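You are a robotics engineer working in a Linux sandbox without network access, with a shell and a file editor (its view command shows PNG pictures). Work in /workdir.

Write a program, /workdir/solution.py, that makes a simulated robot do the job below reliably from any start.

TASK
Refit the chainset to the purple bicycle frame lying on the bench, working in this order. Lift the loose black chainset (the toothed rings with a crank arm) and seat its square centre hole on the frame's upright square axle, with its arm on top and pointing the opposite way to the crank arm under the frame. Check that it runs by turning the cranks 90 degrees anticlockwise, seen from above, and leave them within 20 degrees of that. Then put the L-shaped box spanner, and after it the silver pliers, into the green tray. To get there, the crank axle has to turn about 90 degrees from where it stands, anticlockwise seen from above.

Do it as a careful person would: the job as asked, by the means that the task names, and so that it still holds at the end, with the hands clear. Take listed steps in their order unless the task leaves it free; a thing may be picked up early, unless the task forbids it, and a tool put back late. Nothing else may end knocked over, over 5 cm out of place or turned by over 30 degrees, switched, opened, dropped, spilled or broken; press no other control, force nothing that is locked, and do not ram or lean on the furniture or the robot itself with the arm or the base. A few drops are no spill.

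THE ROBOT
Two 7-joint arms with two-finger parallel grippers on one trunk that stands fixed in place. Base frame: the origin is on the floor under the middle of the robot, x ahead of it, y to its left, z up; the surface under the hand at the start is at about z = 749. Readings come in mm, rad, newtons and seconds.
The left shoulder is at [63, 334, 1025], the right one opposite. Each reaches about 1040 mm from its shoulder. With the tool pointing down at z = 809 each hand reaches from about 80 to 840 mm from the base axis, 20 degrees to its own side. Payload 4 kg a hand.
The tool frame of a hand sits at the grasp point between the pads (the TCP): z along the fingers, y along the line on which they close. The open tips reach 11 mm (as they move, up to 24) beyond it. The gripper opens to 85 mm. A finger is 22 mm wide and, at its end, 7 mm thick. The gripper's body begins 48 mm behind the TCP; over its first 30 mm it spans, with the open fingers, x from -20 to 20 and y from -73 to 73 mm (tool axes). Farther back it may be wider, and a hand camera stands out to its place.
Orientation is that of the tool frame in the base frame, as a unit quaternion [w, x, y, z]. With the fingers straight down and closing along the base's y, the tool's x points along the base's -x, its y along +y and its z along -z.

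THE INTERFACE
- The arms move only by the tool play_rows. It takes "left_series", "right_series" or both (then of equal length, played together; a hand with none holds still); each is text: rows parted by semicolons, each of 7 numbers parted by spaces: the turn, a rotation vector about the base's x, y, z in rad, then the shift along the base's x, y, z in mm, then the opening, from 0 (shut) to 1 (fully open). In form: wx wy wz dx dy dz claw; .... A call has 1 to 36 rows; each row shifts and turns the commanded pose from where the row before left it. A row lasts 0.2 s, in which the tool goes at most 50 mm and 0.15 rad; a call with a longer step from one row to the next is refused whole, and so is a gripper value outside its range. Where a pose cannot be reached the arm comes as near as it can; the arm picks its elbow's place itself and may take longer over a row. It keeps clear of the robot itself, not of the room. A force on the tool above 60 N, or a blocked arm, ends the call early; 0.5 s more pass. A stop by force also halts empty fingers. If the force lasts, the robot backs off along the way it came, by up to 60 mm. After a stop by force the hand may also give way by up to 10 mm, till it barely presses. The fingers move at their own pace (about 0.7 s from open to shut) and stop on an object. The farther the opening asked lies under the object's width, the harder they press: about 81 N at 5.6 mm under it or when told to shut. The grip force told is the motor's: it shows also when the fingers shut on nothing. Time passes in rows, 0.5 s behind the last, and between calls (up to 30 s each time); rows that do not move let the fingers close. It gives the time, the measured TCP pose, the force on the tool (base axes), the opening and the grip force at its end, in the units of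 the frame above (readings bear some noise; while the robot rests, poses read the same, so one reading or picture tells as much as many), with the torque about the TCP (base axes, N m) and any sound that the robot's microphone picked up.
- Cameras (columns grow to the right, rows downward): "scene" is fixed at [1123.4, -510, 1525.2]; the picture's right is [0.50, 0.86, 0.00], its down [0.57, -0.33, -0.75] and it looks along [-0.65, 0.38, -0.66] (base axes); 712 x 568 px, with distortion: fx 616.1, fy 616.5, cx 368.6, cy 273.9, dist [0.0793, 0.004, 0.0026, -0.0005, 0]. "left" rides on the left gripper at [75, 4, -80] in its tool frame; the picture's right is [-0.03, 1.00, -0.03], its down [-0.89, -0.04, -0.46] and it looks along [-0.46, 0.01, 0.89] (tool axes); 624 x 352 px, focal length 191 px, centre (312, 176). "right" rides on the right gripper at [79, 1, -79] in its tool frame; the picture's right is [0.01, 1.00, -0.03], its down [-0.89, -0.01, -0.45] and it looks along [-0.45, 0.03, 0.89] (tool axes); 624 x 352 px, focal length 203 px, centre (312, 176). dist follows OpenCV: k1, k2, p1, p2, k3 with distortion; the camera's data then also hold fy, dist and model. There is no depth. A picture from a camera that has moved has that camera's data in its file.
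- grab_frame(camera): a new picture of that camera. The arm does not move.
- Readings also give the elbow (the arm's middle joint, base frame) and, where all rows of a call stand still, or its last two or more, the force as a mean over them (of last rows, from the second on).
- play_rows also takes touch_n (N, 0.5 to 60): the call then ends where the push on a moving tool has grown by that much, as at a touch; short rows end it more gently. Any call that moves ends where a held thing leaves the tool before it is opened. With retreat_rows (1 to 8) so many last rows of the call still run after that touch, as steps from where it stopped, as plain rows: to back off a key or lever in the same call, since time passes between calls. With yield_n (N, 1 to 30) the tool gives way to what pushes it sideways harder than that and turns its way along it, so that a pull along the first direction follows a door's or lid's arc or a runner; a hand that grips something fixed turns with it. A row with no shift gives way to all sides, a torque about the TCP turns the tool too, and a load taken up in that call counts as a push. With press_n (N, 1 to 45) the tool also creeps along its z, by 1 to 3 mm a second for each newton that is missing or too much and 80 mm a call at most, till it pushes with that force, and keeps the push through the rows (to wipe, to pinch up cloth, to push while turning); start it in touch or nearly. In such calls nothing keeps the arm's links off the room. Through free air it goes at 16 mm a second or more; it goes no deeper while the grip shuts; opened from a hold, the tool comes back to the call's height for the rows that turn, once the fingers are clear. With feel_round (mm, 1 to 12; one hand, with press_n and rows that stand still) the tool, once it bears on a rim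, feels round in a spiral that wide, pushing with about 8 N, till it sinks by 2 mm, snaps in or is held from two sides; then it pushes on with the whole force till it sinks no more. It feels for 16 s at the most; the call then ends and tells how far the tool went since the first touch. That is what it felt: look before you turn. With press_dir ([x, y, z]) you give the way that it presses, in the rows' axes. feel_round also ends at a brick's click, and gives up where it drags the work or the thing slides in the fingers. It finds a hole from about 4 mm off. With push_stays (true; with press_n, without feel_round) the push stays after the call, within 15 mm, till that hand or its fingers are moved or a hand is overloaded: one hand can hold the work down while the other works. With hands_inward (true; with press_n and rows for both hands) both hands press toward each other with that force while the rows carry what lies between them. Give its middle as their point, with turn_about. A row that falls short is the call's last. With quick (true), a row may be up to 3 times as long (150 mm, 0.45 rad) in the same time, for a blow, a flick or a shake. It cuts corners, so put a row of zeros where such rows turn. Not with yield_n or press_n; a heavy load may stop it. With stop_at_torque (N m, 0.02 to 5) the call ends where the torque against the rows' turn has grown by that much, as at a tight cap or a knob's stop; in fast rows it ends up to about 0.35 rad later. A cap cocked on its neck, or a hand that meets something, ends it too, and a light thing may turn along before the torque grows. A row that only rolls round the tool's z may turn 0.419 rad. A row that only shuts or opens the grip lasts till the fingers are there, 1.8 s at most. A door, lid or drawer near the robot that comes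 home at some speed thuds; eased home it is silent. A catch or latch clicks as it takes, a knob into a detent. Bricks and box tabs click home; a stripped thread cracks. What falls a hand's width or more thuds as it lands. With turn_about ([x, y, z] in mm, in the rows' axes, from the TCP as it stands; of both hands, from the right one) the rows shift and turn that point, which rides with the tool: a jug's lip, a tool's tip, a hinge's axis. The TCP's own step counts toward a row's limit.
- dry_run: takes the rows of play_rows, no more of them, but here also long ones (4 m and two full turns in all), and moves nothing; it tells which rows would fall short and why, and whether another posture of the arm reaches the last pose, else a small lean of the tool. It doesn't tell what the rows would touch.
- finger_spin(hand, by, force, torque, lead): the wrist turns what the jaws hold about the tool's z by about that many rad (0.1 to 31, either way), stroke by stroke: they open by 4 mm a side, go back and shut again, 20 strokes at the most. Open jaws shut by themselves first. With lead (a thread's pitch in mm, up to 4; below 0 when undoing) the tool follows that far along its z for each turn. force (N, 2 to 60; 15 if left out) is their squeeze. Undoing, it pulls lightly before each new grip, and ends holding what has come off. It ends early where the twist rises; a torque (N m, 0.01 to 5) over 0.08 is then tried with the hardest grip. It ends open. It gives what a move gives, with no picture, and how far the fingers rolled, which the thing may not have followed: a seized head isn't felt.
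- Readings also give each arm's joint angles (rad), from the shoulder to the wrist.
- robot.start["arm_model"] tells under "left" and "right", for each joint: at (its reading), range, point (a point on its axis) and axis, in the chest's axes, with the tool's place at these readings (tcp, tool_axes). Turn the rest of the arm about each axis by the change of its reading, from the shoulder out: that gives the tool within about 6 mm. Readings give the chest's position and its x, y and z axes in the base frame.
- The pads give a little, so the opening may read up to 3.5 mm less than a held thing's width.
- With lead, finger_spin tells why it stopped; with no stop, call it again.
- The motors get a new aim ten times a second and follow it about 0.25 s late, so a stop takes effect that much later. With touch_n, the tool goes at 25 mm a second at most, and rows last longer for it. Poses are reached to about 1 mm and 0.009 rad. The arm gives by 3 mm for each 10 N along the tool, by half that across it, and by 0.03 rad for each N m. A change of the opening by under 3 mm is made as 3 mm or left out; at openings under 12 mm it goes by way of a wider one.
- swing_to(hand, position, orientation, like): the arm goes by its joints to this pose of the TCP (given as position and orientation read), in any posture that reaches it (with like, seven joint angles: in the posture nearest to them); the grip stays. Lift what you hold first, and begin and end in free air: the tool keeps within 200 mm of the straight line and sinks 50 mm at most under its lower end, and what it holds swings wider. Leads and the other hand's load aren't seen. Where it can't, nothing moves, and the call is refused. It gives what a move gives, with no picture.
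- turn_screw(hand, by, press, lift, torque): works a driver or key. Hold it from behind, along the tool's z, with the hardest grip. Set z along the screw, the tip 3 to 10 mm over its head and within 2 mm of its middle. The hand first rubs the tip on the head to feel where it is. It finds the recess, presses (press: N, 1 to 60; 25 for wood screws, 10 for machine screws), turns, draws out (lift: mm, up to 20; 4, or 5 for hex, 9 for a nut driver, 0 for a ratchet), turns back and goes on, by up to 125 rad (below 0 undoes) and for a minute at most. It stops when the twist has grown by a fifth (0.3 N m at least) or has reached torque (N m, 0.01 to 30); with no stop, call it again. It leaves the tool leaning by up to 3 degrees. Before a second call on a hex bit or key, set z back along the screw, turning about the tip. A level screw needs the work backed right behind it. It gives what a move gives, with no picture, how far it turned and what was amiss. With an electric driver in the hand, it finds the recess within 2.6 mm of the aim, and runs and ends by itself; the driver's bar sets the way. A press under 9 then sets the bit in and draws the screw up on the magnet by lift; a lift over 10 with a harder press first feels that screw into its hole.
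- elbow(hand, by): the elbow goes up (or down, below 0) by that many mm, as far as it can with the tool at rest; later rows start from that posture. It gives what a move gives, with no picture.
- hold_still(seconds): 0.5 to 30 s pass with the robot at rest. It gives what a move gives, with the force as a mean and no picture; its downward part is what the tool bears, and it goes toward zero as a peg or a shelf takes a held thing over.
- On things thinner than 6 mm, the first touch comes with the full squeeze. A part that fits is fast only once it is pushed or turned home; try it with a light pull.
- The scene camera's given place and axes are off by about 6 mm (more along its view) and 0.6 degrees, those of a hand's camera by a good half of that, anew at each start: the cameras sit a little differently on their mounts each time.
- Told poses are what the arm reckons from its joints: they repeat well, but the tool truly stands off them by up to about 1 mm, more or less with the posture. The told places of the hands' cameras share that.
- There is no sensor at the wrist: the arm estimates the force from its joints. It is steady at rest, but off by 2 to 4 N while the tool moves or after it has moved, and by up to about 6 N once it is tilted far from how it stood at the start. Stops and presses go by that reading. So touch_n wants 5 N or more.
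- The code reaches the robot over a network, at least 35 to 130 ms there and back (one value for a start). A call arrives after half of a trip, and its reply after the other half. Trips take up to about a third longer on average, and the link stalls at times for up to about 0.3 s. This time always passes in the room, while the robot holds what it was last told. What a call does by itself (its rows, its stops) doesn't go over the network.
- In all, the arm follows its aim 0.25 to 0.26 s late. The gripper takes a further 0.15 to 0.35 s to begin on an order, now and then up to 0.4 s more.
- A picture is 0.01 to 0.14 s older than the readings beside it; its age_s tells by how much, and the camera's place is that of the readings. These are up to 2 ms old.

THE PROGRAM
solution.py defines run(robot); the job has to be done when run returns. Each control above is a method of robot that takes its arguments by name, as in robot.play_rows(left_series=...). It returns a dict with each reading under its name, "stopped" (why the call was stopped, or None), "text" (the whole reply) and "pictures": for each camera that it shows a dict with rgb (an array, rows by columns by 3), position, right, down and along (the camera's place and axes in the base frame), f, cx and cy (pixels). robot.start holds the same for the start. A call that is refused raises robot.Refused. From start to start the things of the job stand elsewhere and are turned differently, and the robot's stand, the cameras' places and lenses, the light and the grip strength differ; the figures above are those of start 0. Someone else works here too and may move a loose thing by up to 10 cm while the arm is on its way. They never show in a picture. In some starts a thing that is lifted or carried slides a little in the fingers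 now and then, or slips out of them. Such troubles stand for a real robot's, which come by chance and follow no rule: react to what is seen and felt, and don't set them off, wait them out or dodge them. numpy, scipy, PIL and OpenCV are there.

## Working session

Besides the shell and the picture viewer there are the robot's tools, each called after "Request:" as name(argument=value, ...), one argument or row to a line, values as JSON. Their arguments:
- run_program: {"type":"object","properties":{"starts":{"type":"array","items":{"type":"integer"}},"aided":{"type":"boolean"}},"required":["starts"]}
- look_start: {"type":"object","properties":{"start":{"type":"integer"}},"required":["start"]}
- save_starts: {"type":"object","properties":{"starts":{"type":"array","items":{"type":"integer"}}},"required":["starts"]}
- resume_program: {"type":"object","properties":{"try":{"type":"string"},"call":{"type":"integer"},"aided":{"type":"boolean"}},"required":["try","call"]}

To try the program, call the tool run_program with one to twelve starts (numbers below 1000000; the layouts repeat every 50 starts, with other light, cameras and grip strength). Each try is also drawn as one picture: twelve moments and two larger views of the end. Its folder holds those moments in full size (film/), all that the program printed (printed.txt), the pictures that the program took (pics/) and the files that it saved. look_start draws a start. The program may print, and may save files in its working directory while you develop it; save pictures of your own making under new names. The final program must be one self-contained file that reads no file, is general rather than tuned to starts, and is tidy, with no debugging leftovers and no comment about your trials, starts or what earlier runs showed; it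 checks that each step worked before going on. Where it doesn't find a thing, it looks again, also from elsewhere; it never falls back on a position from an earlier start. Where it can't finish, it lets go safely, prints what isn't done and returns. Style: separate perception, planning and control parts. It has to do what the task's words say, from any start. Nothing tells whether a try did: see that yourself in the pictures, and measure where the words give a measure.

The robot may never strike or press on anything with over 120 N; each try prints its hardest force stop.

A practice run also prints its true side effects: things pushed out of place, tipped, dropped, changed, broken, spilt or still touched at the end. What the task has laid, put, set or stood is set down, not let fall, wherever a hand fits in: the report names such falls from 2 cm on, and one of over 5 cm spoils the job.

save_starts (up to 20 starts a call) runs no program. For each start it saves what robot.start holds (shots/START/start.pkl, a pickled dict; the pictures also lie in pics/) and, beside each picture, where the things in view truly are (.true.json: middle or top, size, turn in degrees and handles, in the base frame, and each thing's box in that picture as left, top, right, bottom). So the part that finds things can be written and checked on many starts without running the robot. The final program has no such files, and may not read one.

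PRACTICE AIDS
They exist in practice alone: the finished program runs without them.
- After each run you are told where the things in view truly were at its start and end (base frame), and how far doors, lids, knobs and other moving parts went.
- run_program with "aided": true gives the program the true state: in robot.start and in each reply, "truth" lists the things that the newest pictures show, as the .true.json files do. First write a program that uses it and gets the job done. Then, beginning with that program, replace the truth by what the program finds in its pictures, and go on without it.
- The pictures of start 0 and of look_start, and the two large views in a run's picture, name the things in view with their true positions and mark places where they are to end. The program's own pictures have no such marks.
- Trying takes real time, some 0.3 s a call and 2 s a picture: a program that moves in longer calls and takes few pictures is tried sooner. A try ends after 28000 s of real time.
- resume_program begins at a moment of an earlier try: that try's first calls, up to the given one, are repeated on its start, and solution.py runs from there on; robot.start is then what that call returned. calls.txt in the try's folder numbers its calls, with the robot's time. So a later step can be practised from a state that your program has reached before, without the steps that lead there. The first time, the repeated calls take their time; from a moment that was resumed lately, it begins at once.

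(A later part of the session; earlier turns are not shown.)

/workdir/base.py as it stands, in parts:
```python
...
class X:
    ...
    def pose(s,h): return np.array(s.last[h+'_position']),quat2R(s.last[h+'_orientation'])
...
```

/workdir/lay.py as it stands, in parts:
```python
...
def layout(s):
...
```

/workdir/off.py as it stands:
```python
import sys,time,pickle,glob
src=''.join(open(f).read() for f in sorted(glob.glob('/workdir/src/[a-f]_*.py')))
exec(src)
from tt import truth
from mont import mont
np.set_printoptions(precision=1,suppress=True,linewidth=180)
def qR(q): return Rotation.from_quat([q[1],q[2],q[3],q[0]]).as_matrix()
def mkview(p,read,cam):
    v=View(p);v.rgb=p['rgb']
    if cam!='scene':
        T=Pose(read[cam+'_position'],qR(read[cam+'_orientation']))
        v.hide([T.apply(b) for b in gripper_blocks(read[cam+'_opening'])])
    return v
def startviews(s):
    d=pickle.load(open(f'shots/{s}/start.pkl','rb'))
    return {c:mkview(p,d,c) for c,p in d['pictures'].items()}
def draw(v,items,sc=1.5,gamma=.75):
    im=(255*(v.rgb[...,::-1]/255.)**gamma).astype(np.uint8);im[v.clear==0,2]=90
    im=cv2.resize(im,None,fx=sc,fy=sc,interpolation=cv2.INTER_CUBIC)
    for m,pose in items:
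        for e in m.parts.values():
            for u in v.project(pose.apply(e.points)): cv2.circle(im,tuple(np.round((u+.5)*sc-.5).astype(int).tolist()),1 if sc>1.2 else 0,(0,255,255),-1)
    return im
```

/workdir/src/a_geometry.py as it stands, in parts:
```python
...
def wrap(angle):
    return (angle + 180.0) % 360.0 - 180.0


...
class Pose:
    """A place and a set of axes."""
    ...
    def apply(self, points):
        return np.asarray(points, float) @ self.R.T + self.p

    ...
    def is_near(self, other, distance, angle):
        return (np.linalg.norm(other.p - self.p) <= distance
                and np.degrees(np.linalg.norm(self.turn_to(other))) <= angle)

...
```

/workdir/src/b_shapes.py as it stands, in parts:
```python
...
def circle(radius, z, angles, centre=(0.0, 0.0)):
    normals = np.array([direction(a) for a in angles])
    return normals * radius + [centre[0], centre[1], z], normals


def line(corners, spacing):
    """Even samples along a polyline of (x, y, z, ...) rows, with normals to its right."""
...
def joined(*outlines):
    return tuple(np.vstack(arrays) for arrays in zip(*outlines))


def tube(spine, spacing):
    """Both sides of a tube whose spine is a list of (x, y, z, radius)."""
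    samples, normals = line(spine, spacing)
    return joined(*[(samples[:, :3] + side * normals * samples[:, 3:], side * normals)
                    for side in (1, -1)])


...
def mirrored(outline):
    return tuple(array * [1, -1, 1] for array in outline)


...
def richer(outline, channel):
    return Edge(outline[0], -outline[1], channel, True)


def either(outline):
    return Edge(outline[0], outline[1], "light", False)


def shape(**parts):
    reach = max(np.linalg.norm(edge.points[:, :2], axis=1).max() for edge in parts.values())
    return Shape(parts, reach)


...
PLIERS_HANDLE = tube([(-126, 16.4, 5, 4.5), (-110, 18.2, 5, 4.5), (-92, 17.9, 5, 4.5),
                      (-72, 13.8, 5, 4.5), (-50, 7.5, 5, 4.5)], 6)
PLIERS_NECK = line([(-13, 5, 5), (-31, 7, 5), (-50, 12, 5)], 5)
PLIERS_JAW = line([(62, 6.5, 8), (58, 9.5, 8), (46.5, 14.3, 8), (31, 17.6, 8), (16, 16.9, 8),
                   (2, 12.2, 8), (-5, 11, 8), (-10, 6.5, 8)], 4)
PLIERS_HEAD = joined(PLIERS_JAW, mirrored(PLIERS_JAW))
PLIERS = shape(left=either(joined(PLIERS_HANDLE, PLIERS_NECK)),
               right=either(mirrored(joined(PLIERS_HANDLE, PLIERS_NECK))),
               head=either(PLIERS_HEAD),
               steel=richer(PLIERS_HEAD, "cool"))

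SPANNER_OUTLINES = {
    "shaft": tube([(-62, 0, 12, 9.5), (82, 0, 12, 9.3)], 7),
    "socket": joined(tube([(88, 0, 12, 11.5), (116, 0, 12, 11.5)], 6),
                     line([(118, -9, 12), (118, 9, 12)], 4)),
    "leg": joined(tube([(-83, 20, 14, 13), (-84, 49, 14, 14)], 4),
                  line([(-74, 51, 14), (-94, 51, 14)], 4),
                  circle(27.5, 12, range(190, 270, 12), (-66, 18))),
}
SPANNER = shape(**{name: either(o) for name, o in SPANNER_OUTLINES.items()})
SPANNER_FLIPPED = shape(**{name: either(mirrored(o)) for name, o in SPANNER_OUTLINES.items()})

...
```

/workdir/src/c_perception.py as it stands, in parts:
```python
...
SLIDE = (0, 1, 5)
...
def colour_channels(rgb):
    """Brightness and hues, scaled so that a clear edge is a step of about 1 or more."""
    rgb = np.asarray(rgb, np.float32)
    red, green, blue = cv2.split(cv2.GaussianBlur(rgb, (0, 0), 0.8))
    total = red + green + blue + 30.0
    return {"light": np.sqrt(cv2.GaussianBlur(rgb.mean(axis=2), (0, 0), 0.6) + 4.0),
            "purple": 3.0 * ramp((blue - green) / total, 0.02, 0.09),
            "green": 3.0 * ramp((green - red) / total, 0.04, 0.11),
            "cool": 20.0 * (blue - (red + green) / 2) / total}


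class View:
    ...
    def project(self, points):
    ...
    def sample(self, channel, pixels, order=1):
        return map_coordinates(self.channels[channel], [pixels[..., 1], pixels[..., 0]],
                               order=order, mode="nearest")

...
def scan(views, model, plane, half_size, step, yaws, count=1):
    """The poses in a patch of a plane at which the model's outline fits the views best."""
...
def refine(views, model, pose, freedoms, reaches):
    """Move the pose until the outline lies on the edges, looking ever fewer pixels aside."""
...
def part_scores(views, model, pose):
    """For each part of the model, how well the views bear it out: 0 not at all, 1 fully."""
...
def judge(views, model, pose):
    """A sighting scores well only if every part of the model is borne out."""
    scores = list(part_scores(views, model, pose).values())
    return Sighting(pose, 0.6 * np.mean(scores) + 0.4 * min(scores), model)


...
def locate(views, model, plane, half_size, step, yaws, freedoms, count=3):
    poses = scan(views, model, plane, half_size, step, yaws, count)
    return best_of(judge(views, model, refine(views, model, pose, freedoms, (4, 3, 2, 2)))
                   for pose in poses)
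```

View /workdir/v/m.png

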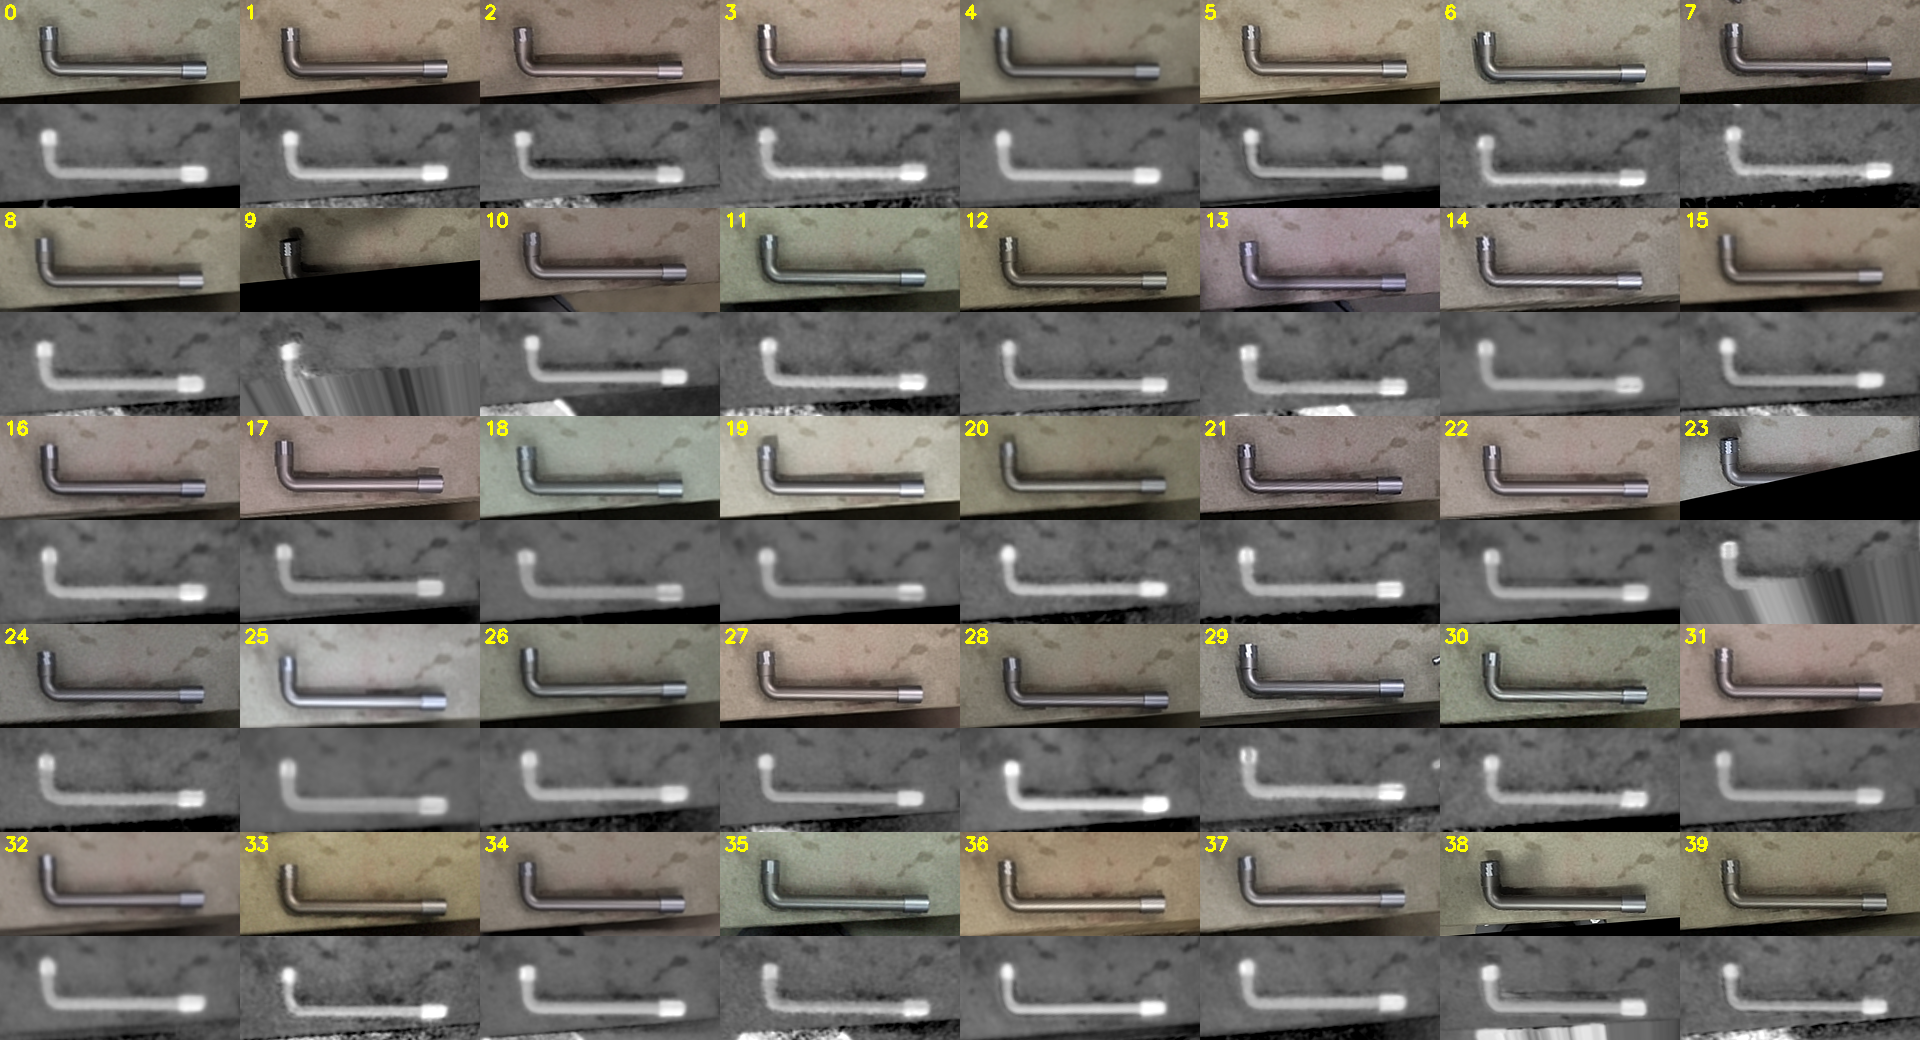

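```bash
cd /workdir && python - <<'E'
import re
p='src/b_shapes.py';s=open(p).read()
s=s.replace('''SPANNER = shape(**{name: either(o) for name, o in SPANNER_OUTLINES.items()})
SPANNER_FLIPPED = shape(**{name: either(mirrored(o)) for name, o in SPANNER_OUTLINES.items()})''','''SPANNER = shape(**{name: steel(part) for name, part in SPANNER_OUTLINES.items()})
SPANNER_FLIPPED = shape(**{name: steel(mirrored(part)) for name, part in SPANNER_OUTLINES.items()})''')
s=s.replace('''def either(outline):''','''def steel(outline):
    return richer(outline, "cool")


def either(outline):''')
s=s.replace('''PLIERS_HEAD = joined(PLIERS_JAW, mirrored(PLIERS_JAW))
PLIERS = shape(left=either(joined(PLIERS_HANDLE, PLIERS_NECK)),
               right=either(mirrored(joined(PLIERS_HANDLE, PLIERS_NECK))),
               head=either(PLIERS_HEAD),
               steel=richer(PLIERS_HEAD, "cool"))''','''PLIERS = shape(left=steel(joined(PLIERS_HANDLE, PLIERS_NECK)),
               right=steel(mirrored(joined(PLIERS_HANDLE, PLIERS_NECK))),
               head=steel(joined(PLIERS_JAW, mirrored(PLIERS_JAW))))''')
open(p,'w').write(s)
p='src/c_perception.py';s=open(p).read()
s=s.replace('(blue - (red + green) / 2)','(blue - np.maximum(red, green))')
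open(p,'w').write(s)
E
cat > t3.py <<'E'
from lay import *
for s in range(int(sys.argv[1]),int(sys.argv[2])):
    V=startviews(s);L=layout(s);b=L['bench'];out=[]
    for n,m in(('pliers',PLIERS),('spanner',SPANNER),('spanner',SPANNER_FLIPPED)):
        c=[judge([V['right']],m,refine([V['right']],m,p,SLIDE,(4,3,2,2))) for p in scan([V['right']],m,Pose([500,-330,b]),(280,400),2,range(0,360,4),4)]
        good=[x for x in c if x.pose.is_near(L[n],25,10) and m is not SPANNER_FLIPPED];bad=[x.score for x in c if not any(x is g for g in good)]
        out.append((n[:2],(good[0].pose.p-L[n].p)[:2],round(wrap(good[0].pose.yaw-L[n].yaw)),round(good[0].score,2)) if good else ('-',))
        out[-1]+=('bad %.2f'%max(bad+[0]),)
    print(s,' | '.join(' '.join(map(str,o)) for o in out),flush=True)
E
(python t3.py 0 20 > /tmp/a & python t3.py 20 40 > /tmp/b; wait); cat /tmp/a /tmp/b
```

```text
0 pl [-4.1 -6.4] -1 0.86 bad 0.37 | sp [-0.2 -7.2] -2 0.67 bad 0.29 | - bad 0.50
1 pl [-1.5 -4.3] -1 0.93 bad 0.46 | sp [ 0.8 -0.9] -2 0.63 bad 0.36 | - bad 0.46
2 pl [0.9 2.8] 0 0.92 bad 0.41 | sp [1.6 4.2] -1 0.62 bad 0.53 | - bad 0.34
3 pl [ 5.4 -4.7] 0 0.89 bad 0.43 | sp [2.4 3.6] -1 0.64 bad 0.55 | - bad 0.50
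4 pl [-5.1  9. ] 0 0.9 bad 0.42 | sp [-0.3  8. ] -1 0.58 bad 0.31 | - bad 0.36
5 pl [-1.8 -3.7] 1 0.9 bad 0.45 | sp [ 1.4 -0.4] -3 0.55 bad 0.42 | - bad 0.43
6 pl [-8.  -0.6] -1 0.87 bad 0.38 | sp [-5.5  3.8] -1 0.68 bad 0.33 | - bad 0.49
7 pl [-0.6 -9.3] 0 0.77 bad 0.46 | sp [ 4.  -4.3] -2 0.57 bad 0.41 | - bad 0.42
8 pl [-5.4  0.8] 0 0.89 bad 0.37 | sp [-2.8  4.2] 0 0.67 bad 0.33 | - bad 0.35
9 pl [-4.5 -2.5] 0 0.93 bad 0.44 | - bad 0.53 | - bad 0.60
10 pl [-1.9  2. ] -2 0.91 bad 0.43 | sp [ 6.7 -1.4] -2 0.52 bad 0.29 | - bad 0.36
11 pl [-1.  -1.5] 1 0.86 bad 0.38 | sp [-0.2 -6.9] -2 0.62 bad 0.30 | - bad 0.47
12 pl [-1.5 -3.9] 0 0.92 bad 0.42 | sp [-1.8  0.7] 0 0.59 bad 0.35 | - bad 0.45
13 pl [-5.3 -1.6] 0 0.85 bad 0.36 | sp [-8.5 -7.7] 0 0.61 bad 0.62 | - bad 0.49
14 pl [-5.9  4.1] -1 0.9 bad 0.38 | sp [-2.5  5.1] -2 0.66 bad 0.32 | - bad 0.38
15 pl [-0.7  0.4] 0 0.89 bad 0.38 | sp [2.7 3.9] 0 0.51 bad 0.49 | - bad 0.37
16 pl [-4.3  3. ] 0 0.91 bad 0.52 | sp [-3.2  1.6] -2 0.67 bad 0.53 | - bad 0.48
17 pl [2.8 3.3] 0 0.91 bad 0.38 | sp [2.9 6. ] -1 0.63 bad 0.44 | - bad 0.37
18 pl [-4.1  3.7] 1 0.69 bad 0.37 | sp [-4.4 -4.9] -1 0.5 bad 0.30 | - bad 0.49
19 pl [-8.2 -4.5] -1 0.87 bad 0.37 | sp [-3.1  3.3] -2 0.65 bad 0.41 | - bad 0.41
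20 pl [-1.   2.1] 1 0.9 bad 0.41 | sp [-1.3 -7.6] -2 0.65 bad 0.56 | - bad 0.47
21 pl [-3.4  5.8] -1 0.9 bad 0.39 | sp [-0.6 -5.7] 0 0.55 bad 0.49 | - bad 0.55
22 pl [-4.6 -3.3] 0 0.88 bad 0.41 | sp [-3.5 -1.6] -2 0.6 bad 0.48 | - bad 0.51
23 pl [4.7 1.4] 0 0.87 bad 0.52 | - bad 0.57 | - bad 0.53
24 pl [-4.  -1.6] -1 0.87 bad 0.38 | sp [-0.5  3.1] 0 0.65 bad 0.38 | - bad 0.43
25 pl [-14.    2.9] 0 0.73 bad 0.36 | sp [-11.2   1.4] 0 0.61 bad 0.35 | - bad 0.57
26 pl [ 0.8 -1.6] -1 0.83 bad 0.56 | sp [ 2.5 -9.4] 0 0.65 bad 0.54 | - bad 0.42
27 pl [-0.7  1.9] -1 0.92 bad 0.37 | sp [0.9 5.3] -3 0.55 bad 0.46 | - bad 0.46
28 pl [-10.8  -1.8] 0 0.93 bad 0.61 | sp [-11.1 -11. ] -2 0.64 bad 0.53 | - bad 0.45
29 pl [ 6.2 -1.9] 0 0.86 bad 0.46 | sp [7.8 1.5] -2 0.63 bad 0.40 | - bad 0.43
30 pl [-5.7 -2.3] 0 0.87 bad 0.45 | sp [-1.  -0.9] -2 0.63 bad 0.45 | - bad 0.45
31 pl [1.  5.9] -1 0.91 bad 0.40 | sp [ 1.6 -1.4] -2 0.64 bad 0.47 | - bad 0.38
32 pl [2.7 0.6] 0 0.88 bad 0.36 | sp [3.5 2.5] -1 0.63 bad 0.37 | - bad 0.44
33 pl [-6.4  0.5] 0 0.92 bad 0.43 | sp [-10.4  -6.2] -2 0.59 bad 0.50 | - bad 0.43
34 pl [-3.7  3.2] 0 0.91 bad 0.34 | sp [-2.2  2.5] 0 0.62 bad 0.46 | - bad 0.57
35 pl [-0.9 -6.6] 0 0.88 bad 0.39 | sp [-1.2 -1.6] -1 0.57 bad 0.29 | - bad 0.42
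36 pl [-4.6 -0.5] 1 0.94 bad 0.46 | sp [-1.4  4.4] 0 0.58 bad 0.46 | - bad 0.57
37 pl [-3.  -0.5] -2 0.88 bad 0.37 | sp [4.1 2.9] 0 0.65 bad 0.31 | - bad 0.43
38 pl [-3.3 -1. ] 0 0.91 bad 0.56 | sp [-2.5 -9.9] -1 0.53 bad 0.50 | - bad 0.51
39 pl [-2.8 -3. ] 1 0.91 bad 0.45 | sp [-0.4  0. ] -3 0.56 bad 0.51 | - bad 0.45
```

```bash
cd /workdir && python - <<'E'
from lay import *
acc=[];ps=[]
for s in range(40):
    if s in(9,23):continue
    L=layout(s);V=startviews(s);v=V['right']
    P=locate([v],SPANNER,L['spanner'],(20,20),2,range(-8,9,2),SLIDE,1).pose
    xs,ys=np.meshgrid(np.arange(-120,140,.2),np.arange(75,-35,-.2))
    px=v.project(P.apply(np.stack([xs,ys,0*xs+12],-1))).astype(np.float32)
    c=v.sample('cool',px);acc.append(c-np.median(c));ps.append(list(part_scores([v],SPANNER,P).values()))
print(np.mean(ps,0)*100)
im=cv2.cvtColor(np.clip(np.mean(acc,0)*120+80,0,255).astype(np.uint8),cv2.COLOR_GRAY2BGR)
for e in SPANNER.parts.values():
    for p,n in zip(e.points,e.normals):
        f=lambda p:(int((p[0]+120)*5),int((75-p[1])*5))
        cv2.circle(im,f(p),2,(0,0,255),-1);cv2.line(im,f(p),f(p+2*n),(0,255,255))
cv2.imwrite('v/m.png',im)
E
```

```text
[68.7 77.7 53.9]
```

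View /workdir/v/m.png

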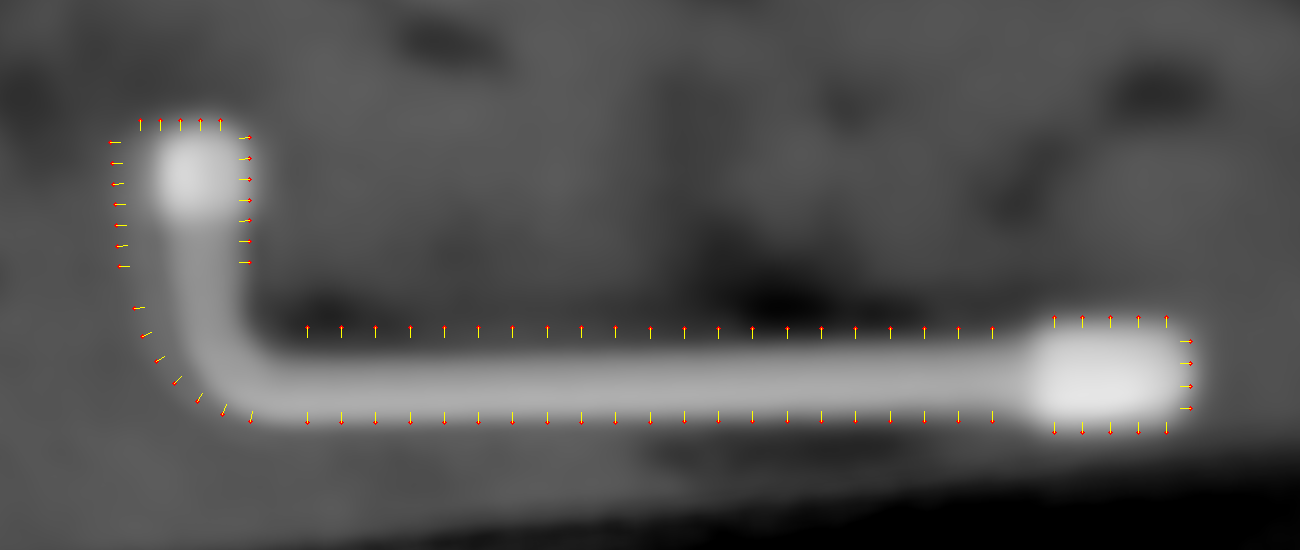

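```bash
cd /workdir && python - <<'E'
p='src/b_shapes.py';s=open(p).read()
a=s.index('SPANNER_OUTLINES = {');b=s.index('SPANNER = shape')
s=s[:a]+'''SPANNER_OUTLINES = {
    "shaft": tube([(-58, 0, 15, 7), (80, 0, 15, 7)], 7),
    "socket": joined(tube([(88, 0, 15, 10.5), (112, 0, 15, 10.5)], 5),
                     line([(116, -7, 15), (116, 7, 15)], 3)),
    "bend": tube([(-60, 0, 16, 7), (-68, 2, 16, 7), (-75, 7, 16, 7), (-78, 15, 16, 7),
                  (-79, 30, 17, 7)], 5),
    "leg": joined(tube([(-79, 34, 18, 9.5), (-79, 48, 18, 9.5)], 4),
                  line([(-73, 52, 18), (-85, 52, 18)], 3)),
}
'''+s[b:]
open(p,'w').write(s)
p='src/c_perception.py';s=open(p).read()
s=s.replace('20.0 * (blue - np','30.0 * (blue - np')
open(p,'w').write(s)
E
(python t3.py 0 20 > /tmp/a & python t3.py 20 40 > /tmp/b; wait); cat /tmp/a /tmp/b
```

```text
0 pl [-4.4 -8.1] 0 0.9 bad 0.43 | sp [-1.5 -0.1] 0 0.91 bad 0.35 | - bad 0.58
1 pl [-1.5 -4.3] -1 0.96 bad 0.49 | sp [-1.6 -2.6] 0 0.92 bad 0.43 | - bad 0.57
2 pl [1.  2.9] 0 0.95 bad 0.43 | sp [-0.5  6.3] 0 0.91 bad 0.28 | - bad 0.53
3 pl [ 5.4 -4.7] 0 0.92 bad 0.48 | sp [-0.6  1.7] 0 0.88 bad 0.47 | - bad 0.50
4 pl [-5.1  9. ] 0 0.94 bad 0.44 | sp [-3.3  7.1] 0 0.9 bad 0.36 | - bad 0.37
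5 pl [-1.8 -3.7] 1 0.93 bad 0.50 | sp [-0.7 -2.8] 0 0.91 bad 0.37 | - bad 0.46
6 pl [-7.7 -0.7] -1 0.93 bad 0.44 | sp [-7.2  3.2] 0 0.87 bad 0.61 | - bad 0.49
7 pl [-0.6 -9.4] 0 0.8 bad 0.49 | sp [ 2.  -5.9] 0 0.9 bad 0.60 | - bad 0.47
8 pl [-5.5  0.4] 0 0.93 bad 0.40 | sp [-5.   3.8] 0 0.89 bad 0.39 | - bad 0.49
9 pl [-4.5 -2.4] 0 0.96 bad 0.49 | - bad 0.53 | - bad 0.49
10 pl [-2.   1.9] -2 0.94 bad 0.48 | sp [ 4.1 -4. ] 1 0.92 bad 0.27 | - bad 0.43
11 pl [ 0.1 -1.7] 1 0.92 bad 0.41 | sp [-1.2  0.6] -1 0.89 bad 0.40 | - bad 0.47
12 pl [-1.3 -4. ] 0 0.95 bad 0.46 | sp [-5.2  0.4] 0 0.9 bad 0.46 | - bad 0.50
13 pl [-4.5 -1.8] 0 0.87 bad 0.39 | sp [-8.5 -0.3] 0 0.91 bad 0.41 | - bad 0.51
14 pl [-6.1  4. ] -1 0.94 bad 0.42 | sp [-5.5  3.7] 0 0.89 bad 0.33 | - bad 0.48
15 pl [-0.4  0.3] 0 0.93 bad 0.42 | sp [-0.1  1.6] 0 0.9 bad 0.31 | - bad 0.41
16 pl [-4.3  3. ] 0 0.95 bad 0.56 | sp [-5.5  0.3] 0 0.92 bad 0.48 | - bad 0.47
17 pl [2.8 3.3] 0 0.95 bad 0.44 | sp [0.1 5. ] 0 0.89 bad 0.34 | - bad 0.48
18 pl [-4.   3.5] 1 0.81 bad 0.43 | sp [-4.8  2.1] 0 0.81 bad 0.46 | - bad 0.53
19 pl [-8.8 -5.1] -1 0.92 bad 0.42 | sp [-4.9  1.6] 0 0.88 bad 0.48 | - bad 0.48
20 pl [-1.   2.3] 1 0.94 bad 0.47 | sp [-1.6 -0.1] 0 0.9 bad 0.54 | - bad 0.49
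21 pl [-3.2  5.7] -1 0.94 bad 0.46 | sp [-2.   3.3] 0 0.93 bad 0.38 | - bad 0.48
22 pl [-4.4 -3.4] 0 0.93 bad 0.48 | sp [-5.7 -3.5] 0 0.91 bad 0.54 | - bad 0.55
23 pl [5.7 0.6] 0 0.92 bad 0.54 | - bad 0.45 | - bad 0.48
24 pl [-3.8 -1.9] -1 0.92 bad 0.42 | sp [-3.1  2.1] 0 0.88 bad 0.43 | - bad 0.40
25 pl [-13.7   2.7] 0 0.81 bad 0.45 | sp [-10.3   1.5] -1 0.85 bad 0.46 | - bad 0.45
26 pl [-1.5 -3.1] -1 0.89 bad 0.49 | sp [ 2.2 -1.4] 0 0.88 bad 0.39 | - bad 0.45
27 pl [-0.6  1.8] -1 0.95 bad 0.42 | sp [-1.4  3.8] 0 0.91 bad 0.28 | - bad 0.42
28 pl [-10.8  -2. ] 0 0.96 bad 0.66 | sp [-10.   -2.7] 0 0.93 bad 0.41 | - bad 0.51
29 pl [ 6.3 -1.9] 0 0.91 bad 0.51 | sp [5.4 0.3] 0 0.89 bad 0.48 | - bad 0.40
30 pl [-5.6 -2.4] 0 0.93 bad 0.50 | sp [-2.9 -2. ] 0 0.89 bad 0.57 | - bad 0.52
31 pl [1.  5.9] -1 0.95 bad 0.48 | sp [1.8 6.9] -1 0.9 bad 0.26 | - bad 0.43
32 pl [3.  0.2] 0 0.93 bad 0.40 | sp [0.3 1. ] 0 0.89 bad 0.34 | - bad 0.40
33 pl [-6.4  0.5] 0 0.95 bad 0.49 | sp [-8.4  3.3] -1 0.88 bad 0.47 | - bad 0.56
34 pl [-3.7  3. ] 0 0.95 bad 0.40 | sp [-4.3  2. ] 0 0.91 bad 0.54 | - bad 0.47
35 pl [ 0.1 -6.7] 0 0.93 bad 0.44 | sp [-2.7 -2.5] -1 0.8 bad 0.33 | - bad 0.48
36 pl [-4.5 -0.6] 1 0.96 bad 0.50 | sp [-5.8  1.9] 1 0.9 bad 0.45 | - bad 0.51
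37 pl [-2.9 -0.5] -2 0.93 bad 0.41 | sp [1.2 2.2] 0 0.91 bad 0.37 | - bad 0.44
38 pl [-3.4 -0.9] 0 0.95 bad 0.60 | sp [-3.  -1.9] 0 0.87 bad 0.46 | - bad 0.50
39 pl [-2.8 -3. ] 1 0.95 bad 0.48 | sp [-2.3 -2.2] 0 0.91 bad 0.36 | - bad 0.52
```

```bash
cd /workdir && df -h . | tail -1 && grep -n "press\|heard\|down" runs/006_start0/printed.txt | cut -c1-250 | tail -22; grep "^t " runs/006_start0/printed.txt | cut -c1-175 | sed -n '8,20p;28,45p'; ls runs/006_start0/pics | head; cat runs/006_start0/pics/$(ls runs/006_start0/pics | grep json | head -1)
```

```text
/dev/vda        252G  1.7G   80G   3% /
39:chainset down [691.81  87.66 970.14] [ 0.23  0.06 89.81] to axle [ 0.39 -0.04 34.98] 0.10113150995050417 176
41:chainset down [691.64  87.65 964.97] [ 0.26  0.04 89.85] to axle [ 0.22 -0.04 29.81] 0.11224755862293904 174
43:chainset down [691.2   87.92 959.94] [ 0.14  0.09 89.86] to axle [-0.22  0.22 24.78] 0.1016063829358439 182
45:chainset down [691.26  87.65 955.57] [ 0.18  0.14 89.82] to axle [-0.16 -0.05 20.41] 0.11093795885655053 183
47:chainset down [691.15  87.83 950.36] [ 0.18  0.11 89.8 ] to axle [-0.27  0.13 15.2 ] 0.10314436712734085 183
49:chainset down [691.19  87.54 945.1 ] [ 0.24  0.13 89.83] to axle [-0.23 -0.16  9.94] 0.11240060948763256 184
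51:chainset down [691.25  87.53 939.63] [ 0.29  0.12 89.8 ] to axle [-0.17 -0.16  4.47] 0.13203773571695995 179
53:chainset down [691.34  87.47 937.76] [ 0.34  0.23 89.71] to axle [-0.08 -0.22  2.6 ] 0.12055281219048146 177
55:chainset down [691.3   87.58 937.75] [ 0.33  0.19 89.82] to axle [-0.12 -0.11  2.59] 0.11944421047556122 176
58:chainset press [691.1   87.75 937.81] [ 0.36  0.16 89.78] to axle [-0.32  0.05  2.65] 0.13848523984403555 175
60:{'stopped': None, 'time_s': 47.6, "left joints allow a turn about the tool's z of": [2.443, -4.712], 'heard': 'snap', 'truth': [{'name': 'crank axle', 'centre': [694.0, 44.0, 816.0], 'handles': [[703.0, -49.0, 790.0]], 'moves': 'turns', 'axis': [0
61:chainset press [691.41  87.4  936.47] [ 0.39  0.19 89.77] to axle [-0.01 -0.3   1.31] 0.11075861148063806 169
64:chainset press [691.17  87.59 936.46] [ 0.37  0.18 89.72] to axle [-0.25 -0.1   1.3 ] 0.12016303822045497 168
t 12.9 left [635.9, -203.2, 984.9] [0.142, 0.811, -0.524, 0.218] F [-2.0, 0.0, -1.6] T [-0.12, -0.28, 0.09] op 53.1 0.2 q [0.761, 0.913, 0.328, 0.771, -0.597, 1.068, 0.716] No
t 14.1 left [636.7, -204.7, 860.8] [0.143, 0.81, -0.524, 0.222] F [1.5, 0.4, 0.0] T [-0.08, 0.11, -0.17] op 53.1 0.1 q [0.759, 1.009, 0.272, 0.976, -0.684, 0.787, 0.88] None [
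t 17.1 left [635.1, -203.6, 843.9] [0.14, 0.813, -0.522, 0.218] F [0.4, 0.6, 1.0] T [-0.01, 0.01, -0.03] op 53.1 0.4 q [0.761, 1.028, 0.265, 0.988, -0.682, 0.764, 0.878] stopp
t 17.9 left [634.6, -204.7, 846.1] [0.14, 0.813, -0.522, 0.218] F [-1.3, 1.5, 0.6] T [-0.15, -0.14, -0.06] op 53.1 0.0 q [0.763, 1.025, 0.267, 0.986, -0.681, 0.766, 0.874] Non
t 20.0 left [635.4, -203.6, 846.6] [0.136, 0.812, -0.524, 0.217] F [3.3, 0.1, 0.1] T [0.11, -0.07, -0.19] op 36.8 77.8 q [0.764, 1.025, 0.269, 0.983, -0.674, 0.771, 0.873] Non
t 23.1 left [634.8, -204.4, 1016.6] [0.139, 0.812, -0.523, 0.216] F [-0.2, 2.6, -8.2] T [-0.4, -0.03, -0.14] op 36.8 78.4 q [0.754, 0.908, 0.325, 0.674, -0.56, 1.157, 0.653] N
t 26.8 left [690.2, 87.5, 1016.2] [0.149, 0.773, -0.581, 0.207] F [-0.6, 2.3, -9.4] T [-0.39, -0.11, -0.04] op 36.8 77.8 q [0.264, 0.738, 0.225, 1.004, -0.656, 1.253, 1.34] No
t 27.8 left [690.1, 87.4, 1016.1] [0.149, 0.773, -0.581, 0.207] F [-0.7, 2.1, -9.5] T [-0.38, -0.12, -0.03] op 36.8 77.8 q [0.264, 0.738, 0.225, 1.004, -0.656, 1.253, 1.34] No
t 28.9 left [688.9, 86.5, 997.8] [0.154, 0.769, -0.584, 0.21] F [-0.5, 1.8, -8.8] T [-0.4, -0.01, 0.0] op 36.8 78.1 q [0.253, 0.745, 0.206, 1.052, -0.672, 1.206, 1.386] None [
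t 29.7 left [689.0, 86.8, 997.1] [0.154, 0.769, -0.584, 0.211] F [-0.9, 0.9, -8.6] T [-0.24, -0.2, 0.04] op 36.8 78.3 q [0.251, 0.745, 0.206, 1.054, -0.672, 1.204, 1.386] None
t 30.6 left [689.6, 87.1, 995.0] [0.152, 0.77, -0.585, 0.205] F [-0.5, 0.3, -8.9] T [-0.14, -0.17, -0.03] op 36.8 77.9 q [0.258, 0.752, 0.211, 1.044, -0.663, 1.211, 1.375] Non
t 31.4 left [689.0, 86.8, 995.2] [0.151, 0.77, -0.584, 0.206] F [-0.5, 1.2, -9.1] T [-0.23, -0.12, 0.02] op 36.8 77.7 q [0.257, 0.75, 0.209, 1.047, -0.663, 1.21, 1.377] None [
t 32.6 left [689.7, 87.0, 990.7] [0.152, 0.77, -0.585, 0.206] F [0.0, 0.5, -9.3] T [-0.17, -0.08, -0.09] op 36.8 77.8 q [0.257, 0.754, 0.208, 1.054, -0.665, 1.199, 1.384] None
t 42.1 left [689.1, 86.9, 958.2] [0.151, 0.77, -0.585, 0.204] F [0.3, 1.4, -4.1] T [-0.11, 0.16, -0.02] op 36.8 77.8 q [0.262, 0.778, 0.211, 1.112, -0.689, 1.134, 1.433] stopp
t 44.8 left [689.2, 86.8, 958.1] [0.152, 0.77, -0.585, 0.204] F [-2.0, 3.1, 6.6] T [-0.09, 0.45, -0.05] op 36.8 78.0 q [0.26, 0.78, 0.208, 1.112, -0.689, 1.134, 1.435] None []
t 47.6 left [689.1, 87.0, 956.8] [0.154, 0.769, -0.585, 0.207] F [-4.7, 6.9, 22.4] T [-0.28, 1.24, -0.16] op 36.8 78.3 q [0.253, 0.78, 0.201, 1.119, -0.695, 1.127, 1.443] None
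t 50.3 left [689.1, 87.1, 956.8] [0.155, 0.768, -0.585, 0.21] F [-7.9, 7.2, 33.4] T [-0.26, 1.18, -0.11] op 36.8 78.7 q [0.248, 0.78, 0.195, 1.121, -0.696, 1.124, 1.449] None 
t 55.2 left [686.5, 82.9, 956.4] [-0.036, 0.955, 0.132, 0.264] F [-15.7, 4.1, 39.5] T [0.25, 0.54, -0.16] op 36.8 78.4 q [1.072, 0.894, 1.103, 1.321, -0.607, 0.869, -0.351] No
t 58.0 left [686.6, 82.9, 956.6] [-0.036, 0.955, 0.132, 0.263] F [-0.6, 1.3, 0.6] T [-0.15, -0.04, -0.2] op 53.1 0.0 q [1.072, 0.888, 1.098, 1.323, -0.6, 0.869, -0.354] None [
t 60.2 left [686.6, 82.4, 1004.5] [-0.037, 0.957, 0.132, 0.254] F [0.5, 2.1, 1.3] T [-0.25, 0.08, -0.28] op 53.1 0.0 q [1.047, 0.843, 1.115, 1.21, -0.546, 1.011, -0.382] None 
t 61.0 left [686.7, 82.5, 1004.6] [-0.037, 0.958, 0.132, 0.253] F [0.6, 1.9, 1.2] T [-0.23, 0.07, -0.27] op 53.1 0.0 q [1.047, 0.843, 1.115, 1.21, -0.546, 1.011, -0.382] None 
000_left.json
000_left.png
000_right.json
000_right.png
000_scene.json
000_scene.png
005_left.json
005_left.png
008_left.json
008_left.png
{"position": [292.9, 83.8, 1239.5], "right": [0.0336, 0.999, 0.029], "down": [0.887, -0.0432, 0.4597], "along": [0.4605, 0.0103, -0.8876], "f": 190.8, "cx": 312.0, "cy": 176.0, "age_s": 0.031}
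```

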